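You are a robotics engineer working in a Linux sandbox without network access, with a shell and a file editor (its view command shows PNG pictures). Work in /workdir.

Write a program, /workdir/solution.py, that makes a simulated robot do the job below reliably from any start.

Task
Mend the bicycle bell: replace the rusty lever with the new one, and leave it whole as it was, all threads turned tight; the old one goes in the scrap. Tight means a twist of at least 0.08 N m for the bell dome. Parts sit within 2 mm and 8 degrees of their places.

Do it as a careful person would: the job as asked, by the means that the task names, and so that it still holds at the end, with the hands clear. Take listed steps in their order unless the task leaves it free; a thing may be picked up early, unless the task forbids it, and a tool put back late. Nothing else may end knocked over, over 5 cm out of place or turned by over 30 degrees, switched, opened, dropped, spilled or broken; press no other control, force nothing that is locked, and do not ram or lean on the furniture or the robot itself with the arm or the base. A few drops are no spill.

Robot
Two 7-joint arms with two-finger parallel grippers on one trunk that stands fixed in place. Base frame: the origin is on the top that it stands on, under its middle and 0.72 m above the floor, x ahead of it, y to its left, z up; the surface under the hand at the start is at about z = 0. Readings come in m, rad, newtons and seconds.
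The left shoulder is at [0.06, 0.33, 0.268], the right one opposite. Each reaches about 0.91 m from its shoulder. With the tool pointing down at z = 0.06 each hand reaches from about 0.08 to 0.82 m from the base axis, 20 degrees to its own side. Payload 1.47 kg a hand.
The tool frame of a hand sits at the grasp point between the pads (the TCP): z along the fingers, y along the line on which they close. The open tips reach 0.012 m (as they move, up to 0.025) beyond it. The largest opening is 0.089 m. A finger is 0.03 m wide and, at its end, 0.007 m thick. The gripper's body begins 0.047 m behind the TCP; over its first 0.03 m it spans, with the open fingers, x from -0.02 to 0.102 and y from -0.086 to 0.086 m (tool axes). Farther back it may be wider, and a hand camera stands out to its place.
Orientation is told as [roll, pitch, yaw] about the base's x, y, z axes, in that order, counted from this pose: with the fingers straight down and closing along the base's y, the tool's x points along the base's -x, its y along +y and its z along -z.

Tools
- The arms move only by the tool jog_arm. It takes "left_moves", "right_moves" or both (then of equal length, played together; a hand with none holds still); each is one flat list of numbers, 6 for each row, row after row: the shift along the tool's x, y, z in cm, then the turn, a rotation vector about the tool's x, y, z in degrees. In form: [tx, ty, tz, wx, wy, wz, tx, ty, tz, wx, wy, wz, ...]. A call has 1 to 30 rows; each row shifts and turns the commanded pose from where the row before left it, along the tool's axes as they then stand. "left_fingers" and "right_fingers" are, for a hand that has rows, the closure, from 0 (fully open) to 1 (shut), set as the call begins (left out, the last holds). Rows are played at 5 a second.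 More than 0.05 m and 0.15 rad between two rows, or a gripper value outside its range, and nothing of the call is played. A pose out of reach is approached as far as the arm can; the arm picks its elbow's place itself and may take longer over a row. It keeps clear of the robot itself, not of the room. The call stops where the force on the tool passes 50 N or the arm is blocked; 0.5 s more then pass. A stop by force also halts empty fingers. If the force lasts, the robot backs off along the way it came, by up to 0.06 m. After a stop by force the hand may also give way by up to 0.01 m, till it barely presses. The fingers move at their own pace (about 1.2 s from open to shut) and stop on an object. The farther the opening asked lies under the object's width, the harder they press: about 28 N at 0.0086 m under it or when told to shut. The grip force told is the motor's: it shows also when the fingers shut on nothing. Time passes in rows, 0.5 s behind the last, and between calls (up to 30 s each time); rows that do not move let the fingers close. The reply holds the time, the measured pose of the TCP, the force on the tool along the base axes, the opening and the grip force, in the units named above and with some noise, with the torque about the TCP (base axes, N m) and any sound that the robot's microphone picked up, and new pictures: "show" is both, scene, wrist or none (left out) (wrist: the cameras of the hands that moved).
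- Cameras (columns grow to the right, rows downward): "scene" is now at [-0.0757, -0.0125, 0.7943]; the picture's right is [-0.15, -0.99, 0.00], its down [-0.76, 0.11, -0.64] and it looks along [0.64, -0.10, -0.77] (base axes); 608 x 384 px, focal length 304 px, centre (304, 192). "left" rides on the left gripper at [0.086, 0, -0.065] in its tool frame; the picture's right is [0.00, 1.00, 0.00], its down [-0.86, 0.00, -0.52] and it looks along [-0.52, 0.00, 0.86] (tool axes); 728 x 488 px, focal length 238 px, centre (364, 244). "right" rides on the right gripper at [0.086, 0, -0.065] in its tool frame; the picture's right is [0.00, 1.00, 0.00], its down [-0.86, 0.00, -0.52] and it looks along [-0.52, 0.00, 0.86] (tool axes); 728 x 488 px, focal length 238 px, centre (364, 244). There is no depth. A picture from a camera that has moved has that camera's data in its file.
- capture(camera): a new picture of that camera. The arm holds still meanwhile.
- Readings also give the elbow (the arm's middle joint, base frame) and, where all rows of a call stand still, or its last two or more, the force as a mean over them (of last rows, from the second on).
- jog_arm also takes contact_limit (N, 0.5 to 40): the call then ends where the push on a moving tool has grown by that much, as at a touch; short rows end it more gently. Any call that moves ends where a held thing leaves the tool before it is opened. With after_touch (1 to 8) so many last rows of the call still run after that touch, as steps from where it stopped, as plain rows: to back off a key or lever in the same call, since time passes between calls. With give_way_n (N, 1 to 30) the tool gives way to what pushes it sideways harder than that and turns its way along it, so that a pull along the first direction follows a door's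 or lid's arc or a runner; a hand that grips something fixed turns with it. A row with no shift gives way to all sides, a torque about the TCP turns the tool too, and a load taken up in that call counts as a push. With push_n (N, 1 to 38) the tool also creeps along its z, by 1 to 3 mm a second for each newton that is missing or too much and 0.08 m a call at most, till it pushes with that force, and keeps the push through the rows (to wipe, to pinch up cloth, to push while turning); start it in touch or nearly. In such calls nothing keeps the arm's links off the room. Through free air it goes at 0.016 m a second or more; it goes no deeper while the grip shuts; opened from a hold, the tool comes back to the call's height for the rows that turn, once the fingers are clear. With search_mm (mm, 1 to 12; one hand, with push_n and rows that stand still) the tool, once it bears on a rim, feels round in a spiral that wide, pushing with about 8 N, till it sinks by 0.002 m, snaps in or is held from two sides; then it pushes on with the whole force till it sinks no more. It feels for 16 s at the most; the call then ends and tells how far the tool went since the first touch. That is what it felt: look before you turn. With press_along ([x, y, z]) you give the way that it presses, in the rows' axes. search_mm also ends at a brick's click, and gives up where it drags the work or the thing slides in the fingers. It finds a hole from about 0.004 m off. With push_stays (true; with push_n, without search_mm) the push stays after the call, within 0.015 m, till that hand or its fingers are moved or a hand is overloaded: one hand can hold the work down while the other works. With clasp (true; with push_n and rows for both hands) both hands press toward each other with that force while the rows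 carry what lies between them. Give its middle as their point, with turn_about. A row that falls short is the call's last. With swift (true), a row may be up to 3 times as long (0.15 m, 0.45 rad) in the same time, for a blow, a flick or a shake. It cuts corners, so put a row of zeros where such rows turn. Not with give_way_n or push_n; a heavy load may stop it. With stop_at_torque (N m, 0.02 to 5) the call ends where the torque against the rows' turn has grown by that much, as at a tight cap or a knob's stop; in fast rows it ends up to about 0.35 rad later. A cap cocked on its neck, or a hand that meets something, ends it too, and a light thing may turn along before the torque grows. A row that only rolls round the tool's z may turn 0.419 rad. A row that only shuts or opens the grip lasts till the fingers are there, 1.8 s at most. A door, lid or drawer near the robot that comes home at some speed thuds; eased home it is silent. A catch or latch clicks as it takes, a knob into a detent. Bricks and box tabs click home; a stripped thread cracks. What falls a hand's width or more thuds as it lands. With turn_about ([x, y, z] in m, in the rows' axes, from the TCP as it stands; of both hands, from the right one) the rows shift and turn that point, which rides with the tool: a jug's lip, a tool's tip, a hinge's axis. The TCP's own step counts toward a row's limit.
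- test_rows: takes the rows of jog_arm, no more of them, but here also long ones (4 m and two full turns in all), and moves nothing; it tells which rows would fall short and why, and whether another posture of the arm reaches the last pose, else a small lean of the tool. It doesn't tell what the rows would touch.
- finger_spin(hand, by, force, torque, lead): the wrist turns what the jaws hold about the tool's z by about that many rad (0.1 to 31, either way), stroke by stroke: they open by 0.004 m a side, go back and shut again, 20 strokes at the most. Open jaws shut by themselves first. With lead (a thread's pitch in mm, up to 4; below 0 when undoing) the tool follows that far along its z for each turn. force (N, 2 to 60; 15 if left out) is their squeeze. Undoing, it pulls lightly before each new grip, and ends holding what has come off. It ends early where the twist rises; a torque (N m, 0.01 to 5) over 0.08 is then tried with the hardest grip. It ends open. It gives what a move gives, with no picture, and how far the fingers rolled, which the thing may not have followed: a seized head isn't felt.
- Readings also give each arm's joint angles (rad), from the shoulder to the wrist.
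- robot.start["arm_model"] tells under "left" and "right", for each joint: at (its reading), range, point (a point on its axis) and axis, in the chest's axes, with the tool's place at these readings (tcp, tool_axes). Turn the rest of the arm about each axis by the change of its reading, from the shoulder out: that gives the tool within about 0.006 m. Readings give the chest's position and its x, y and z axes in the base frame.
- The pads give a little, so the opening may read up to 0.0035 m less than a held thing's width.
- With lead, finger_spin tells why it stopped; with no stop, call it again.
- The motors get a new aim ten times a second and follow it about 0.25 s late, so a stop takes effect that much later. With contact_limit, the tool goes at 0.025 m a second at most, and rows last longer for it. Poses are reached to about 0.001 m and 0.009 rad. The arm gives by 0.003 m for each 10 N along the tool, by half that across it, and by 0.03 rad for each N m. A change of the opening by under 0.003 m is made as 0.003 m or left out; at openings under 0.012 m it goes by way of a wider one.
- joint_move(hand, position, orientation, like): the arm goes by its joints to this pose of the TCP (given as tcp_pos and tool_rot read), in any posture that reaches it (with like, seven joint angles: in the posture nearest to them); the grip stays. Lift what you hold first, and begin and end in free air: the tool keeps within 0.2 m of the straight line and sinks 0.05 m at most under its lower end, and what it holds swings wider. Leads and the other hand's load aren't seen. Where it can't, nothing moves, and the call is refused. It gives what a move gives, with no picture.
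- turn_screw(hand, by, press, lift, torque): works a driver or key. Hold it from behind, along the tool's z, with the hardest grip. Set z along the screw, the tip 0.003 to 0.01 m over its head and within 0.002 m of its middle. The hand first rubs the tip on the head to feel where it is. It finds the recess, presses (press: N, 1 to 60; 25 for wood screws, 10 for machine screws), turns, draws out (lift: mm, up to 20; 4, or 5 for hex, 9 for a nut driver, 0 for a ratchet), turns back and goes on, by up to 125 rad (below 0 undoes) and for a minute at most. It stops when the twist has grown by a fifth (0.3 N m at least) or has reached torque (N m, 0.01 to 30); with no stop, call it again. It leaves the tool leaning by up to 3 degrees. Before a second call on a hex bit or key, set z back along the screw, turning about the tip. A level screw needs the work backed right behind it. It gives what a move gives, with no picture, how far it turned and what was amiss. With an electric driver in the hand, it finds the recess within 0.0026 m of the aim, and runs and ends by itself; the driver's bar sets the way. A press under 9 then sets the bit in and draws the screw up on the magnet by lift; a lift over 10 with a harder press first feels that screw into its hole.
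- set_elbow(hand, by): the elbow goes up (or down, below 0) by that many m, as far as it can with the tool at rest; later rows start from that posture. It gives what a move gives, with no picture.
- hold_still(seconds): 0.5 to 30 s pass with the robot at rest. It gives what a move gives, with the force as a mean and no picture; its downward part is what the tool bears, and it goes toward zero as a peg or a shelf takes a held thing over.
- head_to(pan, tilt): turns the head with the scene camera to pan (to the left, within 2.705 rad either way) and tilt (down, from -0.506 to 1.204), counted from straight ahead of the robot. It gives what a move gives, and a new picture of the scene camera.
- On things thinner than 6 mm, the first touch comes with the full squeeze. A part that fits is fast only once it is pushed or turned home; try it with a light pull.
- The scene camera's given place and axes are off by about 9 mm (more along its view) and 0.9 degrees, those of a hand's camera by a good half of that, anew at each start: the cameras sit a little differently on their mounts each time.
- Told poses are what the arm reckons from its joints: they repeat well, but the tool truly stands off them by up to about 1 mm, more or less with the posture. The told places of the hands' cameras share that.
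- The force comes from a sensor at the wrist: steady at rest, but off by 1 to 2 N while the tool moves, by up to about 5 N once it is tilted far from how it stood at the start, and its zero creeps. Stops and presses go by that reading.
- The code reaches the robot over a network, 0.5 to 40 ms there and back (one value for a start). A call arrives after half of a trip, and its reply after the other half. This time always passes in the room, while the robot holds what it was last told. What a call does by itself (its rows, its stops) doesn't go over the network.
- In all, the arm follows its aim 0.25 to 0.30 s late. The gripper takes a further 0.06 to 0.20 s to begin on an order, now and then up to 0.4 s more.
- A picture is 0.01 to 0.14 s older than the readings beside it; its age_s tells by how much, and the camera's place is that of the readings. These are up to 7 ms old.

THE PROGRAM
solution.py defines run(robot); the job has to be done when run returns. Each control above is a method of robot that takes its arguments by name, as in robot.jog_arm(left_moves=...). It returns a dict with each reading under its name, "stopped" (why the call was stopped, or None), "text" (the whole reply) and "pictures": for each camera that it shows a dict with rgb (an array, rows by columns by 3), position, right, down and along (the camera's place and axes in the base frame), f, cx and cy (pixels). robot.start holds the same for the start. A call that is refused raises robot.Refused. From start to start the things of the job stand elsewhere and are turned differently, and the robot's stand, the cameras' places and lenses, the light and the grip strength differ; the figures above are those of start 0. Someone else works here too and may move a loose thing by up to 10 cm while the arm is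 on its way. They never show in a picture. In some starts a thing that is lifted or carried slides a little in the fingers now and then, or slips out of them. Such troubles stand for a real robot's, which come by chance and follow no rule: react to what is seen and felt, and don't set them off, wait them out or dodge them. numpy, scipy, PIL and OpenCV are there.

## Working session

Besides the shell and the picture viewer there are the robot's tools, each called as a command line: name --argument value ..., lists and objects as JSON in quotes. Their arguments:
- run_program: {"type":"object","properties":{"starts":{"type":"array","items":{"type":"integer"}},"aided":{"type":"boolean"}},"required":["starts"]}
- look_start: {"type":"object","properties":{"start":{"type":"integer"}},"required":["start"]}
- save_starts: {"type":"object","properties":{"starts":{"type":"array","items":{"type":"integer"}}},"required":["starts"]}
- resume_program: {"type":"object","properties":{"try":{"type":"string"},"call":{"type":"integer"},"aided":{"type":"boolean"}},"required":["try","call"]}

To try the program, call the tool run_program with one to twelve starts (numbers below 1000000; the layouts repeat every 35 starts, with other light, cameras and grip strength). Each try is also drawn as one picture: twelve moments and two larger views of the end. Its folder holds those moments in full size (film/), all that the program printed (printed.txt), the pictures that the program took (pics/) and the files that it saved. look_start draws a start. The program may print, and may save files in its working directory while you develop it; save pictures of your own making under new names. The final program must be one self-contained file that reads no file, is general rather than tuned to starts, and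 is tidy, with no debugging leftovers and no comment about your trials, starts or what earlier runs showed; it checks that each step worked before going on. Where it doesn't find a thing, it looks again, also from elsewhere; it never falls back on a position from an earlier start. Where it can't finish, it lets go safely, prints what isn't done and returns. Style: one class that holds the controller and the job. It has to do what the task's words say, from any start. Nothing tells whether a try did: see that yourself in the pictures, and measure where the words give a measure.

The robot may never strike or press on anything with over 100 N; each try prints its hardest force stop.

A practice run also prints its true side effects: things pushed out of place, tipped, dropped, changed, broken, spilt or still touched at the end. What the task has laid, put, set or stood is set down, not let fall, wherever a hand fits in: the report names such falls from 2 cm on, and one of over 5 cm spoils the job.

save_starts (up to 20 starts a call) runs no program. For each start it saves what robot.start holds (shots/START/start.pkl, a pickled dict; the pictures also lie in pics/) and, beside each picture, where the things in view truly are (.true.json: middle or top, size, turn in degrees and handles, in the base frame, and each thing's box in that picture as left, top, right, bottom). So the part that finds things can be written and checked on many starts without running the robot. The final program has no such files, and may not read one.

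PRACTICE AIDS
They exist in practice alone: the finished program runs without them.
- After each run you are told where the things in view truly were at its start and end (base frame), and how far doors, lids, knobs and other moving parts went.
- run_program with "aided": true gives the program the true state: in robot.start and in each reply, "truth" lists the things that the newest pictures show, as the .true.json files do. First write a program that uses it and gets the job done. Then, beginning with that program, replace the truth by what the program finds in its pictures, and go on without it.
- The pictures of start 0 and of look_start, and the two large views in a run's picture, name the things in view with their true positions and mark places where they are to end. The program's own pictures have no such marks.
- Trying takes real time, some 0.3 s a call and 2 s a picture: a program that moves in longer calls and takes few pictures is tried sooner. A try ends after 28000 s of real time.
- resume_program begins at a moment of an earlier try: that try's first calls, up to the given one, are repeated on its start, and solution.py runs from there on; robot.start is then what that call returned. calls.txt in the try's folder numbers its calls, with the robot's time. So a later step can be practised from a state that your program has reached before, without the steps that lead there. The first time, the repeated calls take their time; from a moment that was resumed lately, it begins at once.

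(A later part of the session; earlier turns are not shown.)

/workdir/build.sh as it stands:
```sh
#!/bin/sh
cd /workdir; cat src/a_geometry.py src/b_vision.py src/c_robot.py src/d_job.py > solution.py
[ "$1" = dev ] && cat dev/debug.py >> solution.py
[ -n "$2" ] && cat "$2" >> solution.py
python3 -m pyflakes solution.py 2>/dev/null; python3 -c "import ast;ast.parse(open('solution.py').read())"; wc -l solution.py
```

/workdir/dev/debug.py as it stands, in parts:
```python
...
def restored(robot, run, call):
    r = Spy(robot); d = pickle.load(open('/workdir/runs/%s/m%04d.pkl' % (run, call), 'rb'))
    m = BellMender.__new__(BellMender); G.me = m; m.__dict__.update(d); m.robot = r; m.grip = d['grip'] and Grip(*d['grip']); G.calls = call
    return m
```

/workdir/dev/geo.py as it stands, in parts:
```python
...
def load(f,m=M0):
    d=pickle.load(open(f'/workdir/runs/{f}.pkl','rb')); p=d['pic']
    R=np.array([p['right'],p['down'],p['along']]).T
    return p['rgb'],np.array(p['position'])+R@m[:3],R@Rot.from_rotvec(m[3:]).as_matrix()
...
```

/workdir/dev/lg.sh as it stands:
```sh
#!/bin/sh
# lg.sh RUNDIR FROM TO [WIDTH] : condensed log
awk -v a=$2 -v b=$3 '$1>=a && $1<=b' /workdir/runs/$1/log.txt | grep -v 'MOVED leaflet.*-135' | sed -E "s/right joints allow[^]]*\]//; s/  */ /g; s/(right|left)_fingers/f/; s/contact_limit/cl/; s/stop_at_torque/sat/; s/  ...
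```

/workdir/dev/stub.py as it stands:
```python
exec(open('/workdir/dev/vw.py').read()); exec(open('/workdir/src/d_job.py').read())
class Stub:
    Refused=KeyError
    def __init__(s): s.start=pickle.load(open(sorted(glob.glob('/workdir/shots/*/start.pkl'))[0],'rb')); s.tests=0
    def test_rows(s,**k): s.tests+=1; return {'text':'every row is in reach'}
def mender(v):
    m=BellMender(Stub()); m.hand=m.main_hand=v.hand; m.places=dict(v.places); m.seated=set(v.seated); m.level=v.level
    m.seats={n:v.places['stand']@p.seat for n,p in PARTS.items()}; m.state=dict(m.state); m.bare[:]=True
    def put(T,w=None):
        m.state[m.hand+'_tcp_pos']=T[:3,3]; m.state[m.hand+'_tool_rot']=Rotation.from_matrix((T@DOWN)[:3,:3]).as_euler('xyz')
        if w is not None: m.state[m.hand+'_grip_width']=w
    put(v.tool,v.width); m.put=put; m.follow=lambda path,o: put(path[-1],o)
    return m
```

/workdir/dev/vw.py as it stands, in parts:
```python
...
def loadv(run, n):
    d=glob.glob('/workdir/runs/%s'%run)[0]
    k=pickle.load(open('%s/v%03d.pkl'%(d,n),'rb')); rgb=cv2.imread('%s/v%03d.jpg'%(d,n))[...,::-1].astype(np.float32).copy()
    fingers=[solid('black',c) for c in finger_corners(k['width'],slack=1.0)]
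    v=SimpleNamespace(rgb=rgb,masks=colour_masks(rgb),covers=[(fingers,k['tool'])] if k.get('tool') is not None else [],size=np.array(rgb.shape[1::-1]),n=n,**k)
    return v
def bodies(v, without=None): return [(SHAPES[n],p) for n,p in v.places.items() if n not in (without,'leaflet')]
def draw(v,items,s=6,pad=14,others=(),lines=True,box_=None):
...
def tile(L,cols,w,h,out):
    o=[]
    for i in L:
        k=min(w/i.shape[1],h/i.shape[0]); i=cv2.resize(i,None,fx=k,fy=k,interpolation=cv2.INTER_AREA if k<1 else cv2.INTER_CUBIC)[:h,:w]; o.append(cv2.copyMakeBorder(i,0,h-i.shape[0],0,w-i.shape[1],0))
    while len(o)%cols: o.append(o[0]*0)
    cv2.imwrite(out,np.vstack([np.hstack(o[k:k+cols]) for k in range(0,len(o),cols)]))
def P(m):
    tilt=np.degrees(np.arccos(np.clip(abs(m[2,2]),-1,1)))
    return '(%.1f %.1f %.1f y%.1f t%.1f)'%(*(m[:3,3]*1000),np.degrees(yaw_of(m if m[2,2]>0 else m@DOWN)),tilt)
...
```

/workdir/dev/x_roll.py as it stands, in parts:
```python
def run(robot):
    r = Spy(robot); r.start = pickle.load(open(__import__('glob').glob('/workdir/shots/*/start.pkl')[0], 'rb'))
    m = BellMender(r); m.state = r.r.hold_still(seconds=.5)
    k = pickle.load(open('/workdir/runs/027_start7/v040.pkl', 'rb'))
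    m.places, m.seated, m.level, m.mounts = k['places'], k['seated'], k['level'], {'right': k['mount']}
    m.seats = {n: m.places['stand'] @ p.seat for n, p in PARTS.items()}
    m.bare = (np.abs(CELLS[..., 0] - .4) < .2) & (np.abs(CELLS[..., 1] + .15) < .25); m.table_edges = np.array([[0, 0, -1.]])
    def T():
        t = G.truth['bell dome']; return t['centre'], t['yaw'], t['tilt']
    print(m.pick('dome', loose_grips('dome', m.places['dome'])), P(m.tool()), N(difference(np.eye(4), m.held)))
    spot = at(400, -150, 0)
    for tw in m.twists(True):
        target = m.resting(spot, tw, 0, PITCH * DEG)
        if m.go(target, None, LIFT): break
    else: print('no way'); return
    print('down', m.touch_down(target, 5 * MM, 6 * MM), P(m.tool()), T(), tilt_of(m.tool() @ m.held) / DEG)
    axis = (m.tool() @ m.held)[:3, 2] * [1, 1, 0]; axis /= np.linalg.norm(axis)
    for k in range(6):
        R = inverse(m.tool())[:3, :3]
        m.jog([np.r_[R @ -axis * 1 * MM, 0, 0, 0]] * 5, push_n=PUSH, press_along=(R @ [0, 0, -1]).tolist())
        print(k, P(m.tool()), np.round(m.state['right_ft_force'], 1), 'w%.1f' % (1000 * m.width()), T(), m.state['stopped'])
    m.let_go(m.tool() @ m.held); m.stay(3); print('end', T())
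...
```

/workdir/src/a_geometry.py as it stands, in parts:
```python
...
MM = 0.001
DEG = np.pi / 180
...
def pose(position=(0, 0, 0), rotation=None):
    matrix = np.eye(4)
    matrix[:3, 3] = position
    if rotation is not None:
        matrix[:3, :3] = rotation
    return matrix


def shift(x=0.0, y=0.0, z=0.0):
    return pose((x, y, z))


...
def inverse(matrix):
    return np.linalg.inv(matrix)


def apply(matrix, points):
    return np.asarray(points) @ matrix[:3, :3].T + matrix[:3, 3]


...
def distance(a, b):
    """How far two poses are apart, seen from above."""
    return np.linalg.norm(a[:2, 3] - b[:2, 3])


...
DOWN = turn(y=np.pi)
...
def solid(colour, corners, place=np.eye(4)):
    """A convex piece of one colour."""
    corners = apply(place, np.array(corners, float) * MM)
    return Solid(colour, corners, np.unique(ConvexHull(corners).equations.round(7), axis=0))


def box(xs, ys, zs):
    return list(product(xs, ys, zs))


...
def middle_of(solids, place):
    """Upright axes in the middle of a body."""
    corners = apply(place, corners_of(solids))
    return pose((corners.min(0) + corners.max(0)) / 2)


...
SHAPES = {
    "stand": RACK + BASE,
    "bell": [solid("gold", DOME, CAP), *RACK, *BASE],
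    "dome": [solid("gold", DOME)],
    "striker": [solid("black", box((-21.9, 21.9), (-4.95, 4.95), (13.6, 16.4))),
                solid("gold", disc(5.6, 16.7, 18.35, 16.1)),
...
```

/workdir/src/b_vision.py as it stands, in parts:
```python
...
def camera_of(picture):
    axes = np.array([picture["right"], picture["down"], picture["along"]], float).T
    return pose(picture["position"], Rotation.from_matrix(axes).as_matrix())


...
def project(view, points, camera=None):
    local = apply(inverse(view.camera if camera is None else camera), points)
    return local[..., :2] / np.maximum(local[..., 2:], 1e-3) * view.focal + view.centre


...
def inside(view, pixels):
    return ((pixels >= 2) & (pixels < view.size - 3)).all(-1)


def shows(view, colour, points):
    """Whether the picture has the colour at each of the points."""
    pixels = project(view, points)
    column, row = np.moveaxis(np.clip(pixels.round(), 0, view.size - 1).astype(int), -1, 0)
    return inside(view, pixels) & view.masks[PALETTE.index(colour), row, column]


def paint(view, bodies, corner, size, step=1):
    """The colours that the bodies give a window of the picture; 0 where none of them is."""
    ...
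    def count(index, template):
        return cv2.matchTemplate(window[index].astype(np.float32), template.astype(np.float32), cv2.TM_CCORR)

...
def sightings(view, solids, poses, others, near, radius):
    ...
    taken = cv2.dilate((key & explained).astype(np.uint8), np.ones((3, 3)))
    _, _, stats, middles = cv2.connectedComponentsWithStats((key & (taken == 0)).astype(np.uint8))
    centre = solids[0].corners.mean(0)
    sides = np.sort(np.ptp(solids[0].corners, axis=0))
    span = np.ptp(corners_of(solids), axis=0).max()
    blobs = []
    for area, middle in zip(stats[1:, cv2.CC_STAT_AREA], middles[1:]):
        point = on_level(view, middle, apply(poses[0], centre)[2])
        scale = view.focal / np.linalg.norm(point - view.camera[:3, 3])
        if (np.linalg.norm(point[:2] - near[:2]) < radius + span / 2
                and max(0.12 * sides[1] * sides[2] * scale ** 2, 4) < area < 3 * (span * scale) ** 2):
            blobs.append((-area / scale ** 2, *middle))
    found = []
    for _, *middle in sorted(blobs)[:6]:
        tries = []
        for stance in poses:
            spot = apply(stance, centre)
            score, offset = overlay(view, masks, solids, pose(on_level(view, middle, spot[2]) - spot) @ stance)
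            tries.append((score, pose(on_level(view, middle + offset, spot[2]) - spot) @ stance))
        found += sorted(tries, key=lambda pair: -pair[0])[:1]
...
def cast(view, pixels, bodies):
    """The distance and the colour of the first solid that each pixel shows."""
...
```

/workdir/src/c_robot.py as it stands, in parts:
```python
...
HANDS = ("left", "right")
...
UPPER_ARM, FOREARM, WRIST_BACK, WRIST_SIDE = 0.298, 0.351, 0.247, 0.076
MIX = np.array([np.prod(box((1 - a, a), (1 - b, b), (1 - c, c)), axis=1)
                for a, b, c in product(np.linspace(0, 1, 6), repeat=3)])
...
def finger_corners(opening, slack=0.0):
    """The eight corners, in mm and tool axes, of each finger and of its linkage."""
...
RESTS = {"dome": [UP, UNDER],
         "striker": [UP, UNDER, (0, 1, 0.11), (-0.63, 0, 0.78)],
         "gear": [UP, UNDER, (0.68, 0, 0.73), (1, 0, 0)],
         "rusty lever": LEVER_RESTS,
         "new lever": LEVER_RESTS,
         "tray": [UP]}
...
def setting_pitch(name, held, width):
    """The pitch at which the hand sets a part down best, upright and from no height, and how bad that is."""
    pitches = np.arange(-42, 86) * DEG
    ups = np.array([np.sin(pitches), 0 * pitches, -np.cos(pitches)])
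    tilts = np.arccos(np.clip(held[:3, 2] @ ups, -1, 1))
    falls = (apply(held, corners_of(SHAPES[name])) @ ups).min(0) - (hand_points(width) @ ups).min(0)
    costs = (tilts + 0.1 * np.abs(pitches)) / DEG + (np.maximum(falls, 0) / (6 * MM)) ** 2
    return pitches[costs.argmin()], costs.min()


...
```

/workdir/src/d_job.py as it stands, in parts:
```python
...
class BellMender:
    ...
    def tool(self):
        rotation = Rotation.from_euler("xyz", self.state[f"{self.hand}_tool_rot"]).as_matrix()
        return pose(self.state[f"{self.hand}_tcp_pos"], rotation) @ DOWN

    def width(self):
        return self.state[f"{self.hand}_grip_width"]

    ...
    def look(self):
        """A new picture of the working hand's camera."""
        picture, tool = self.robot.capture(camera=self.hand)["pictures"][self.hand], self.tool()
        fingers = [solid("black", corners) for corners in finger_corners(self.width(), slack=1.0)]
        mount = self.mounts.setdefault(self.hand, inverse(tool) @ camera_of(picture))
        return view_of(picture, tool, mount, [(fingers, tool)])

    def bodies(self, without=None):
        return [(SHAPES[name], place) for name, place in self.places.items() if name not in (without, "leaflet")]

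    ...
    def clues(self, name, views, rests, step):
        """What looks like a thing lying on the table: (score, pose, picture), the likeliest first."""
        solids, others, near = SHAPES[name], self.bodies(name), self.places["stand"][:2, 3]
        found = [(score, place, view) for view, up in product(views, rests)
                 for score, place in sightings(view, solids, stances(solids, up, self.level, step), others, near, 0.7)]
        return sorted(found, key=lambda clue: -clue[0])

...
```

```bash
cd /workdir; sh dev/lg.sh 029_start7 0 20 250 | grep -v "fit "; sh dev/lg.sh 027_start7 241 248 250 | grep -v "fit "; grep -n "left the tool" runs/027_start*/log.txt | cut -c1-260
```

```text
 0 0.0 PICK dome
 2 336.6 . r 12 {f: 0.24} (455.0 -2.9 87.6 y-33.1 t41.9) F [-1. -0.1 -0.6] Tz 0.06 w67.6 
 2 336.6 CONFIRM dome
 3 336.6 look v0
 3 336.6 -> confirm True
 3 336.6 CLOSE_ON dome
 4 337.6 . r 2 {f: 0.24} (455.5 -3.1 57.4 y-33.2 t42.3) F [-0.8 0.3 -0.2] Tz 0.02 w67.6 
 5 339.4 . r 6 {cl: 4} (455.1 -2.5 26.9 y-33.0 t41.8) F [-1.3 0. -0.4] Tz 0.07 w67.6 
 6 340.7 . r 1 {f: 0.47} (455.1 -2.4 27.1 y-33.0 t41.8) F [-1.2 0.3 -0.1] Tz 0.08 w56.2 
 7 341.9 . r 2 (455.0 -3.3 61.5 y-33.0 t41.8) F [-1.1 0.1 -0.4] Tz 0.05 w46.4 STOP 2 : the held thing left the tool; the commanded pose is now the measured one TRUE [0.47, -0.013, 0.013] y-140.0 t180
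 7 341.9 RAISE pick the dome slipped out of the fingers
 242 337.1 . r 12 {f: 0.24} (455.9 -2.5 88.1 y-33.2 t42.0) F [-1. 0. -0.5] Tz 0.05 w67.6 
 242 337.1 CONFIRM dome
 243 337.1 look v40
 243 337.1 -> confirm True
 243 337.1 CLOSE_ON dome
 244 338.2 . r 2 {f: 0.24} (455.2 -3.0 57.2 y-33.1 t42.0) F [-1. 0.1 -0.4] Tz 0.04 w67.6 
 245 339.9 . r 6 {cl: 4} (454.9 -3.4 27.0 y-33.2 t42.0) F [-1. 0. -0.4] Tz 0.06 w67.6 
 246 341.3 . r 1 {f: 0.47} (454.8 -3.2 27.0 y-33.2 t42.0) F [-1. 0.4 -0.3] Tz 0.05 w56.2 
 247 342.2 . r 2 (454.8 -3.8 61.6 y-33.1 t41.9) F [-1. 0.3 -0.7] Tz 0.02 w56.2 TRUE [0.469, -0.013, 0.048] y-141.0 t180
 247 342.2 -> pick True
 247 342.2 LAY_DOWN
 247 342.2 REACH_SPOT
runs/027_start7/log.txt:2011:1462 2014.0     . r jog_a 13  (613.9 -127.9 131.0 y143.1 t0.4) F [-0.5  1.1 -0.5] Tz 0.0 w9.9 el 5 heard: thud stopped in row 9 (right hand): the held thing left the tool; the commanded pose is now the measured one TRUE [0.616, -0.
runs/027_start7/log.txt:2128:1558 2140.8       . r jog_a 2  (659.7 -169.2 65.0 y-163.8 t0.5) F [-1.2  1.  -0.9] Tz 0.0 w9.5 el 3 stopped in row 2 (right hand): the held thing left the tool; the commanded pose is now the measured one TRUE [0.664, -0.168, 0.006]
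```

```bash
cd /workdir; sed -i 's/hold_still(seconds=.5)/hold_still(seconds=1.3)/' dev/x_roll.py; ./build.sh dev dev/x_roll.py
```

```text
1671 solution.py
```

resume_program --try "027_start7" --call 239 --aided true

```text
start 7: the program ran to its end; ended at 366 s after 23 calls; force stops 0; side effects: none; picture: runs/030_start7/film.png
truly, at the start (base frame, m): new lever middle [0.587, -0.165, 0.007], turned 2.0 degrees; bell dome middle [0.55, -0.07, 0.084], turned 0.0 degrees; rusty lever middle [0.544, -0.098, 0.073], turned 0.0 degrees; bikebell scrap top [0.81, -0.06, 0.004], turned 0.0 degrees; leaflet middle [0.644, 0.253, 0.133], turned 8.0 degrees
truly, at the end (base frame, m): new lever middle [0.587, -0.165, 0.007], turned 2.0 degrees; double gear middle [0.565, -0.073, 0.072], turned 0.0 degrees; striker middle [0.55, -0.07, 0.075], turned -1.0 degrees; bell dome middle [0.417, -0.184, 0.013], turned -138.0 degrees; rusty lever middle [0.544, -0.098, 0.073], turned 0.0 degrees; bikebell scrap top [0.81, -0.06, 0.004], turned 0.0 degrees; scrap middle [0.81, -0.06, 0.012], turned 0.0 degrees
True (454.8 -3.4 62.1 y-33.2 t41.6) [-11.0 -0.0 13.7 -9.7 40.8 -25.4]
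down 0.00140658036420694 (405.4 -162.5 45.2 y-61.9 t63.7) ([0.396, -0.145, 0.03], -149.0, 78) 74.69026872124667
0 (406.5 -164.6 45.0 y-61.0 t64.6) [-3.8  1.4  8.1] w55.9 ([0.397, -0.147, 0.03], -148.0, 77) None
1 (409.9 -169.5 44.8 y-61.2 t64.5) [-3.1  0.7  8.7] w55.9 ([0.4, -0.152, 0.03], -148.0, 75) None
2 (411.9 -174.3 44.7 y-61.3 t64.4) [-2.3  1.3  5.3] w55.9 ([0.402, -0.156, 0.031], -147.0, 71) None
3 (414.1 -178.9 43.7 y-61.3 t64.5) [-2.5  0.7  6.9] w55.9 ([0.404, -0.161, 0.031], -145.0, 65) None
4 (416.4 -182.4 43.0 y-61.3 t64.4) [-2.7  0.4  4.9] w55.9 ([0.406, -0.164, 0.031], -144.0, 60) None
5 (419.1 -187.7 40.9 y-61.4 t64.4) [-3.2 -0.5  4.4] w55.9 ([0.409, -0.169, 0.03], -142.0, 51) None
end ([0.417, -0.184, 0.013], -138.0, 0)
```

```bash
cd /workdir; sed -i 's/^PITCH, PUSH = .*/PITCH, PUSH = 52, 10/; s/for k in range(6)/for k in range(7)/; s/\]\] \* 5, push_n/]] * 10, push_n/' dev/x_roll.py; ./build.sh dev dev/x_roll.py
```

```text
1671 solution.py
```

resume_program --try "027_start7" --call 239 --aided true

```text
start 7: the program ran to its end; ended at 375 s after 24 calls; force stops 0; side effects: none; picture: runs/031_start7/film.png
truly, at the start (base frame, m): new lever middle [0.587, -0.165, 0.007], turned 2.0 degrees; bell dome middle [0.55, -0.07, 0.084], turned 0.0 degrees; rusty lever middle [0.544, -0.098, 0.073], turned 0.0 degrees; bikebell scrap top [0.81, -0.06, 0.004], turned 0.0 degrees; leaflet middle [0.644, 0.253, 0.133], turned 8.0 degrees
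truly, at the end (base frame, m): 
True (454.7 -3.2 62.9 y-33.2 t41.9) [-11.6 -0.0 13.6 -9.5 41.3 -25.3]
down -0.0006929951332462422 (404.2 -160.7 45.7 y-62.1 t52.2) ([0.396, -0.147, 0.029], -151.0, 86) 85.80562071522486
0 (408.2 -167.5 45.0 y-61.3 t52.1) [-3.6  1.5  8.7] w55.9 ([0.401, -0.153, 0.029], -150.0, 86) None
1 (413.3 -175.7 44.8 y-61.2 t52.2) [-2.9  1.6  8.6] w55.9 ([0.406, -0.162, 0.029], -150.0, 85) None
2 (417.9 -184.9 45.0 y-61.3 t52.2) [-3.4  1.5  8.9] w55.9 ([0.41, -0.17, 0.029], -150.0, 85) None
3 (422.5 -193.5 44.9 y-61.2 t52.3) [-4.5  1.7 11.6] w55.9 ([0.415, -0.179, 0.029], -150.0, 85) None
4 (427.1 -202.2 44.8 y-61.2 t52.3) [-3.8  2.3 11.4] w55.9 ([0.419, -0.188, 0.029], -150.0, 85) None
5 (432.2 -211.5 44.9 y-61.4 t52.2) [-2.8  2.3  8.4] w55.9 ([0.424, -0.197, 0.029], -150.0, 85) None
6 (436.8 -219.5 45.1 y-61.4 t52.2) [-3.7  2.   8.7] w55.9 ([0.429, -0.205, 0.029], -149.0, 84) None
end ([0.414, -0.178, 0.015], -166.0, 167)
```

```bash
cd /workdir; cat > dev/t1.py <<'E'
exec(open('/workdir/dev/vw.py').read())
L=[]
for n in (18,19,21):
    v=loadv('027_start7',n); im=v.rgb[...,::-1].astype('uint8').copy()
    T=v.tool@v.held; spot=shift(*middle_of(SHAPES['dome'],T)[:2,3],0)
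    grid = np.array([(x, y, 0) for x, y in product(range(-44, 45, 2), repeat=2) if np.hypot(x, y) < 45]); pts=apply(spot,grid*MM); px=project(v,pts)
    hidden = cv2.dilate(paint(v, [(SHAPES['dome'],T), *v.covers], (0, 0), v.size), np.ones((9, 9)))
    for p,ok in zip(px,shows(v,'table',pts)):
        x,y=p.round().astype(int)
        if inside(v,p) and hidden[y,x]==0: im[y,x]=(0,255,0) if ok else (255,0,255)
    L.append(im[100:400,180:560])
tile(L,3,600,474,'/workdir/view/a.png')
E
python3 dev/t1.py
```

```text
(no output)
```

View /workdir/view/a.png

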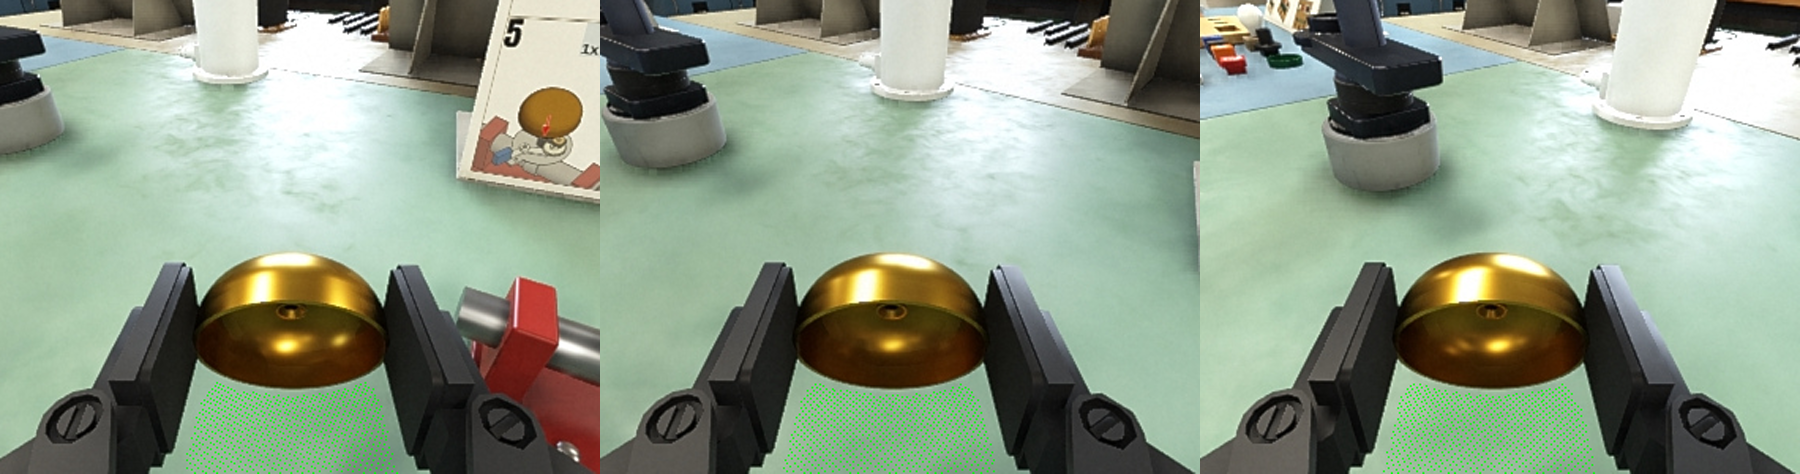

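```bash
cd /workdir; sed -i 's/im\[100:400,180:560\]/im[340:488,130:600]/; s/tile(L,3,600,474/tile(L[:2],2,800,252/' dev/t1.py; python3 dev/t1.py
```

```text
(no output)
```

View /workdir/view/a.png

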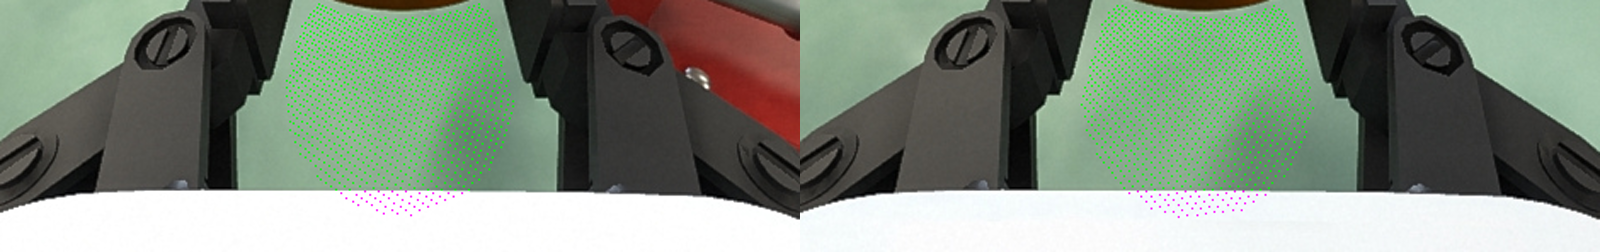

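```bash
cd /workdir; cat > dev/t1.py <<'E'
exec(open('/workdir/dev/vw.py').read())
for f in sorted(glob.glob('/workdir/shots/*/start.pkl'),key=lambda f:int(f.split('/')[-2]))[:35:2]:
    s=pickle.load(open(f,'rb')); o=[]
    for h in HANDS:
        T=pose(s[h+'_tcp_pos'],Rotation.from_euler('xyz',s[h+'_tool_rot']).as_matrix())@DOWN
        p=s['pictures'][h]; M=inverse(T)@camera_of(p); o.append('%s %s f%.0f'%(np.round(M[:3,3]*1000).astype(int),np.round(M[:3,2],2),p['f']))
    print(f.split('/')[-2],*o,np.round(s['chest position'],3))
E
python3 dev/t1.py
```

```text
0 [ 87   0 -65] [-0.52 -0.    0.86] f238 [ 85   0 -65] [-0.52 -0.    0.86] f238 [-0.     0.     0.268]
2 [ 87   0 -65] [-0.52  0.    0.86] f238 [ 86   0 -65] [-0.52 -0.    0.86] f238 [-0.    -0.     0.268]
4 [ 88   0 -65] [-0.52  0.    0.86] f238 [ 86  -1 -65] [-0.52  0.    0.86] f238 [ 0.    -0.     0.268]
6 [ 86   0 -65] [-0.52 -0.    0.86] f238 [ 87   0 -64] [-0.52  0.    0.86] f238 [ 0.    -0.     0.268]
8 [ 87   0 -65] [-0.52  0.    0.86] f238 [ 86   0 -64] [-0.52  0.    0.86] f238 [ 0.    -0.     0.268]
10 [ 86   0 -65] [-0.52  0.    0.86] f238 [ 86   1 -65] [-0.52  0.    0.86] f238 [-0.    -0.     0.268]
12 [ 87   0 -65] [-0.52  0.    0.86] f238 [ 85   0 -65] [-0.52 -0.    0.86] f238 [0.    0.    0.268]
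14 [ 86   0 -65] [-0.52 -0.    0.85] f238 [ 86   1 -64] [-0.52 -0.    0.86] f238 [-0.    -0.     0.268]
16 [ 87   0 -65] [-0.52 -0.    0.86] f238 [ 85   0 -64] [-0.52 -0.    0.86] f238 [0.    0.    0.268]
18 [ 86   1 -65] [-0.52  0.    0.86] f238 [ 87   0 -64] [-0.52  0.    0.86] f238 [-0.    -0.     0.268]
20 [ 87   0 -65] [-0.52 -0.    0.85] f238 [ 85   0 -65] [-0.52 -0.    0.86] f238 [0.    0.    0.268]
22 [ 86   0 -66] [-0.52 -0.    0.86] f238 [ 87   0 -65] [-0.52 -0.    0.86] f238 [0.    0.    0.268]
24 [ 86   0 -65] [-0.52 -0.    0.86] f238 [ 87   0 -65] [-0.52  0.    0.86] f238 [ 0.    -0.     0.268]
26 [ 87  -1 -65] [-0.52 -0.    0.86] f238 [ 85   1 -64] [-0.52 -0.    0.86] f238 [-0.     0.     0.268]
28 [ 87   0 -65] [-0.52  0.    0.86] f238 [ 86  -1 -64] [-0.52  0.    0.86] f238 [-0.    -0.     0.268]
30 [ 86   1 -65] [-0.52  0.    0.86] f238 [ 87  -1 -65] [-0.52  0.    0.86] f238 [-0.     0.     0.268]
32 [ 88   0 -65] [-0.52  0.    0.86] f238 [ 86   1 -64] [-0.52 -0.    0.86] f238 [-0.     0.     0.268]
34 [ 87   0 -65] [-0.52  0.    0.86] f238 [ 86   0 -64] [-0.52 -0.    0.86] f238 [-0.    -0.     0.268]
```

```bash
cd /workdir; cat > dev/t1.py <<'E'
exec(open('/workdir/dev/vw.py').read())
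L=[loadv(r,n).rgb[...,::-1].astype('uint8') for r,n in (('027_start6',21),('027_start7',9),('027_start3',42))]
print([x.shape for x in L])
tile(L,3,500,335,'/workdir/view/a.png')
E
python3 dev/t1.py
```

```text
[(488, 728, 3), (488, 728, 3), (488, 728, 3)]
```

View /workdir/view/a.png

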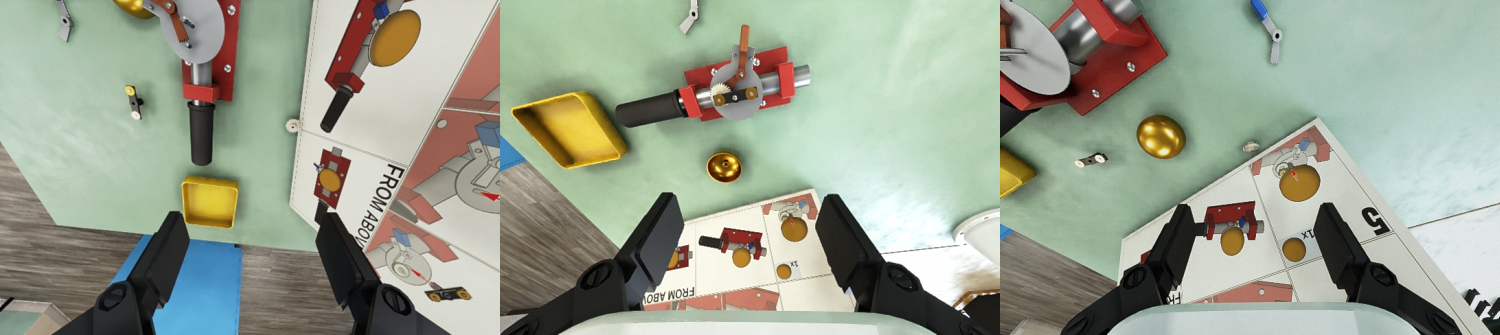

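```bash
cd /workdir; grep -n "MOVED leaflet" runs/027_start6/log.txt | head -8 | cut -c1-160; sh dev/lg.sh 027_start6 536 545 220 | grep -v "fit "; for d in shots/*; do python3 - $d <<'E'
import sys,json,glob
o=set()
for f in glob.glob(sys.argv[1]+'/pics/*.true.json'):
    j=json.load(open(f)); j=j if isinstance(j,list) else j.get('things',j)
    for t in j:
        if t['name']=='leaflet': o.add((tuple(t.get('centre',t.get('middle',[])))[:2],t.get('yaw')))
if len(o)>1: print(sys.argv[1],o)
E
done; ls runs/027_start6/film
```

```text
405: 340  465.1        MOVED leaflet [0.368, 0.444, 0.133] 55.0 0 -> [-0.001, 0.637, 0.133] -135.0 0
406: 340  465.1        MOVED leaflet [-0.001, 0.637, 0.133] -135.0 0 -> [0.368, 0.444, 0.133] 55.0 0
408: 341  468.5        MOVED leaflet [0.368, 0.444, 0.133] 55.0 0 -> [-0.001, 0.637, 0.133] -135.0 0
409: 341  468.5        MOVED leaflet [-0.001, 0.637, 0.133] -135.0 0 -> [0.368, 0.444, 0.133] 55.0 0
411: 342  469.2        MOVED leaflet [0.368, 0.444, 0.133] 55.0 0 -> [-0.001, 0.637, 0.133] -135.0 0
412: 342  469.2        MOVED leaflet [-0.001, 0.637, 0.133] -135.0 0 -> [0.368, 0.444, 0.133] 55.0 0
414: 343  472.7       MOVED leaflet [0.368, 0.444, 0.133] 55.0 0 -> [-0.001, 0.637, 0.133] -135.0 0
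415: 343  472.7       MOVED leaflet [-0.001, 0.637, 0.133] -135.0 0 -> [0.368, 0.444, 0.133] 55.0 0
 536 724.0 look v112
 536 724.0 recognise [109, 110, 111, 112] 0.00 None
 536 724.0 -> inspect False
 536 724.0 INSPECT gear
 538 728.2 . l 16 {f: 0.0} (323.6 604.2 328.4 y1.2 t0.2) F [0.1 0.1 0.3] Tz 0.03 w88.8 
 539 729.4 . l set_e 0 {by: 0.3} (323.5 603.9 328.6 y1.3 t0.3) F [-0.2 -0.2 0.1] Tz 0.01 w88.8 
 540 733.0 . l 15 {f: 0.0} (-12.9 620.7 330.3 y59.0 t0.1) F [-0.1 -0.1 -0.2] Tz 0.02 w88.8 
 541 734.2 . l set_e 0 {by: 0.3} (-12.8 620.8 330.2 y58.9 t0.3) F [-0.2 0. 0.2] Tz 0.02 w88.8 
 542 737.8 . l 15 {f: 0.0} (-107.4 547.0 87.4 y83.3 t1.3) F [-7.2 5.6 15.5] Tz 0.21 w89.2 
 542 737.8 RAISE inspect the hand did not get to where it was sent
 542 737.8 RAISE search the hand did not get to where it was sent
 542 737.8 RECOVER gear
 543 738.5 . l 1 {f: 0.0} (-107.2 546.9 87.2 y83.4 t1.6) F [-7.1 5.8 14.2] Tz 0.27 w89.2 
 544 738.5 MOVED leaflet [0.042, 0.593, 0.133] -124.0 0 -> [0.049, 0.593, 0.133] -126.0 0
 544 741.5 . l 12 {cl: 10} (-101.6 543.5 139.4 y82.7 t0.2) F [0. 0.1 -0.1] Tz 0.0 w88.8 
 544 741.5 USE left
 545 742.2 . r 1 (170.0 -565.6 450.0 y115.2 t0.3) F [-0.1 0.5 -0.7] Tz 0.0 w88.8 
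00_0s.png
01_80s.png
02_209s.png
03_409s.png
04_712s.png
05_1084s.png
06_1488s.png
07_2254s.png
08_2632s.png
09_3071s.png
10_3777s.png
11_4367s.png
```

look_start --start 6

```text
time: 0.0
left_tcp_pos: [0.4033, 0.4976, 0.2986]
left_tool_rot: [0.0, 0.0, -0.002]
left_ft_force: [0.0, 0.0, 0.0]
left_ft_torque: [0.0, 0.0, 0.0]
left_grip_width: 0.0888
left_gripper_force: 0.1
left_joint angles: [-0.892, -0.354, 0.374, 2.166, 0.131, 1.311, 2.566]
left_elbow: [0.04, 0.2741, 0.5599]
right_tcp_pos: [0.5498, -0.3299, 0.2987]
right_tool_rot: [0.0, 0.0, -0.002]
right_ft_force: [0.0, 0.0, 0.0]
right_ft_torque: [0.0, 0.0, 0.0]
right_grip_width: 0.0888
right_gripper_force: 0.1
right_joint angles: [1.85, -0.737, -1.391, 1.747, -0.721, 1.557, -2.609]
right_elbow: [0.162, -0.4982, 0.4921]
chest position: [0.0001, -0.0001, 0.268]
chest axes: [[1.0, 0.0, 0.0], [0.0, 1.0, 0.0], [0.0, 0.0, 1.0]]
head pan, tilt: [0.705, 0.948]
pictures: runs/032_start6/pics/000_scene.png, runs/032_start6/pics/000_right.png, runs/032_start6/pics/000_left.png
```

```bash
cd /workdir; cat > dev/t1.py <<'E'
exec(open('/workdir/dev/vw.py').read())
L=[cv2.imread('/workdir/runs/027_start6/film/'+f) for f in ('01_80s.png','05_1084s.png')]+[loadv('027_start6',n).rgb[...,::-1].astype('uint8') for n in (1,2)]
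tile(L,2,640,430,'/workdir/view/a.png')
E
python3 dev/t1.py
```

```text
(no output)
```

View /workdir/view/a.png

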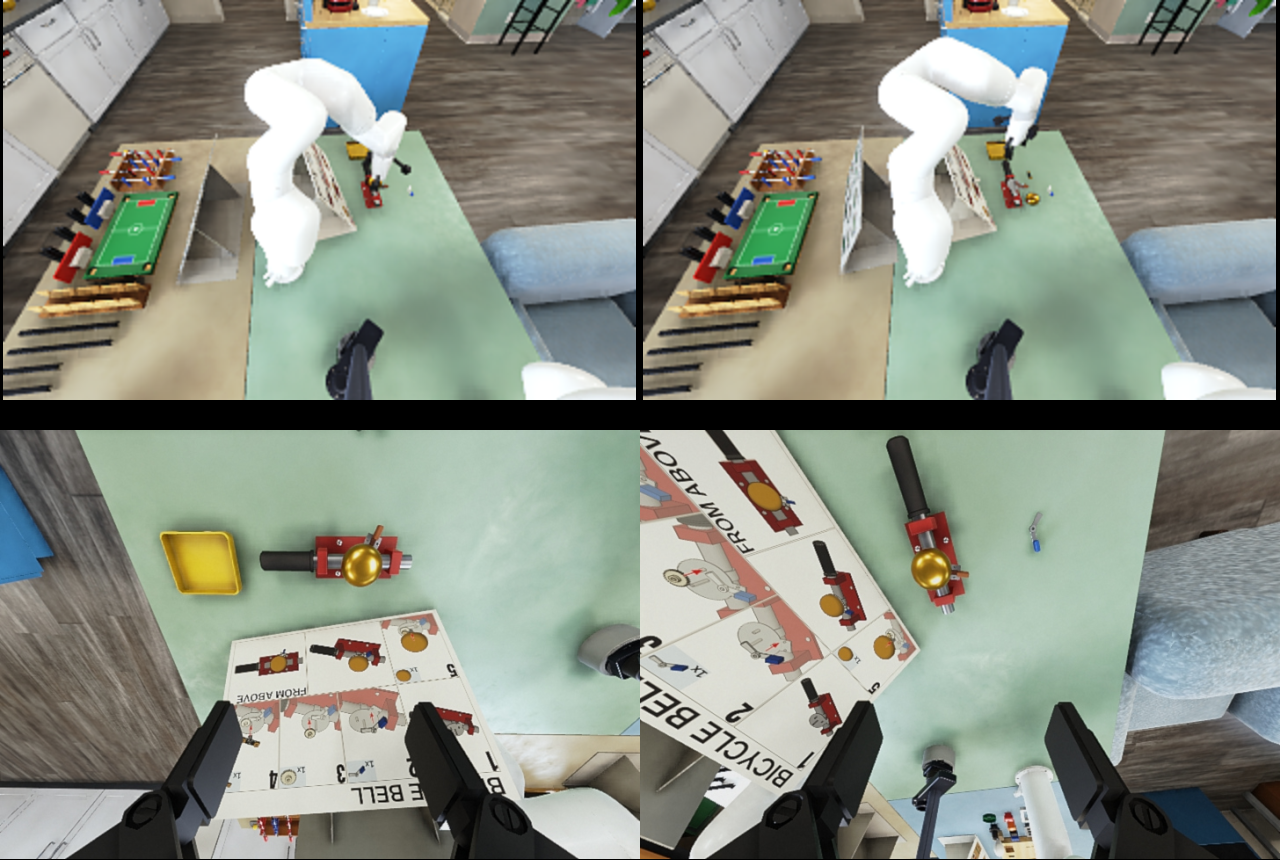

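```bash
cd /workdir
python3 - <<'E'
import re
def sub(f,a,b,n=1):
    s=open(f).read(); assert s.count(a)>=1,(f,a); open(f,'w').write(s.replace(a,b) if n==0 else s.replace(a,b,n))
V,R,J='src/b_vision.py','src/c_robot.py','src/d_job.py'
# hidden blobs
sub(V,"""        scale = view.focal / np.linalg.norm(point - view.camera[:3, 3])
        if (np.linalg.norm(point[:2] - near[:2]) < radius + span / 2
                and max(0.12 * sides[1] * sides[2] * scale ** 2, 4) < area < 3 * (span * scale) ** 2):
""","""        depth = np.linalg.norm(point - view.camera[:3, 3])
        scale = view.focal / depth
        if (np.linalg.norm(point[:2] - near[:2]) < radius + span / 2
                and max(0.12 * sides[1] * sides[2] * scale ** 2, 4) < area < 3 * (span * scale) ** 2
                and cast(view, [middle], others)[0][0] > depth - 8 * MM):
""")
sub(J,"""if name not in (without, "leaflet")]""","""if name != without]""")
sub(J,"""        fingers = [solid("black", corners) for corners in finger_corners(self.width(), slack=1.0)]
""","""        fingers = [solid("black", corners) for corners in [*finger_corners(self.width(), slack=1.0), PALM]]
""")
sub(R,"""MIX = np.array(""","""PALM = box((-33, 33), (-55, 55), (-58, -45))
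MIX = np.array(""")
sub(R,"np.arange(-42, 86) * DEG","np.arange(-42, 73) * DEG")
s=open('dev/vw.py').read().replace("for c in finger_corners(k['width'],slack=1.0)]","for c in [*finger_corners(k['width'],slack=1.0),PALM]]").replace("if n not in (without,'leaflet')]","if n != without]"); open('dev/vw.py','w').write(s)
E
cat > dev/t1.py <<'E'
exec(open('/workdir/dev/stub.py').read())
for run,ns,true in (('027_start6',(21,22,23,24),(.48,.422)),('027_start6',(49,50,51,52),(.48,.422)),('027_start3',(38,39,40,41),(.445,-.201))):
    V=[loadv(run,n) for n in ns]; m=mender(V[0])
    c=m.clues('gear',V,RESTS['gear'],30); u=[]
    for x in c:
        if all(distance(x[1],y[1])>.03 for y in u): u.append(x)
    print(run,true,*['%.2f%s v%d'%(x[0],P(x[1]),x[2].n) for x in u[:5]])
V=[loadv('027_start6',n) for n in (22,24,52)]+[loadv('027_start3',n) for n in (42,43,44)]
tile([draw(v,[(SHAPES['leaflet'],v.places['leaflet'])],s=1,box_=(0,0,728,488)) for v in V],3,600,402,'/workdir/view/a.png')
E
python3 dev/t1.py
```

```text
027_start6 (0.48, 0.422) 0.93(489.3 415.8 10.4 y-30.0 t90.0) v22 0.65(469.3 275.1 2.8 y60.0 t43.0) v23 0.50(505.1 311.9 2.8 y90.0 t43.0) v23 0.37(627.3 890.6 2.8 y180.0 t43.0) v21 0.28(700.4 627.9 2.8 y-120.0 t43.0) v24
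027_start6 (0.48, 0.422) 0.93(487.6 416.3 10.4 y-30.0 t90.0) v51 0.49(560.5 918.0 10.4 y30.0 t90.0) v52 0.42(342.7 247.4 10.4 y30.0 t90.0) v52 0.40(514.7 304.1 10.4 y-60.0 t90.0) v50 0.39(463.6 271.2 10.4 y180.0 t90.0) v52
027_start3 (0.445, -0.201) 0.86(440.6 -200.7 2.7 y180.0 t43.0) v39 0.59(-364.6 -213.4 10.3 y-120.0 t90.0) v39 0.56(652.6 67.5 2.7 y-60.0 t43.0) v38 0.52(-72.7 146.2 -0.2 y0.0 t0.0) v39 0.39(302.3 -326.5 10.3 y150.0 t90.0) v38
```

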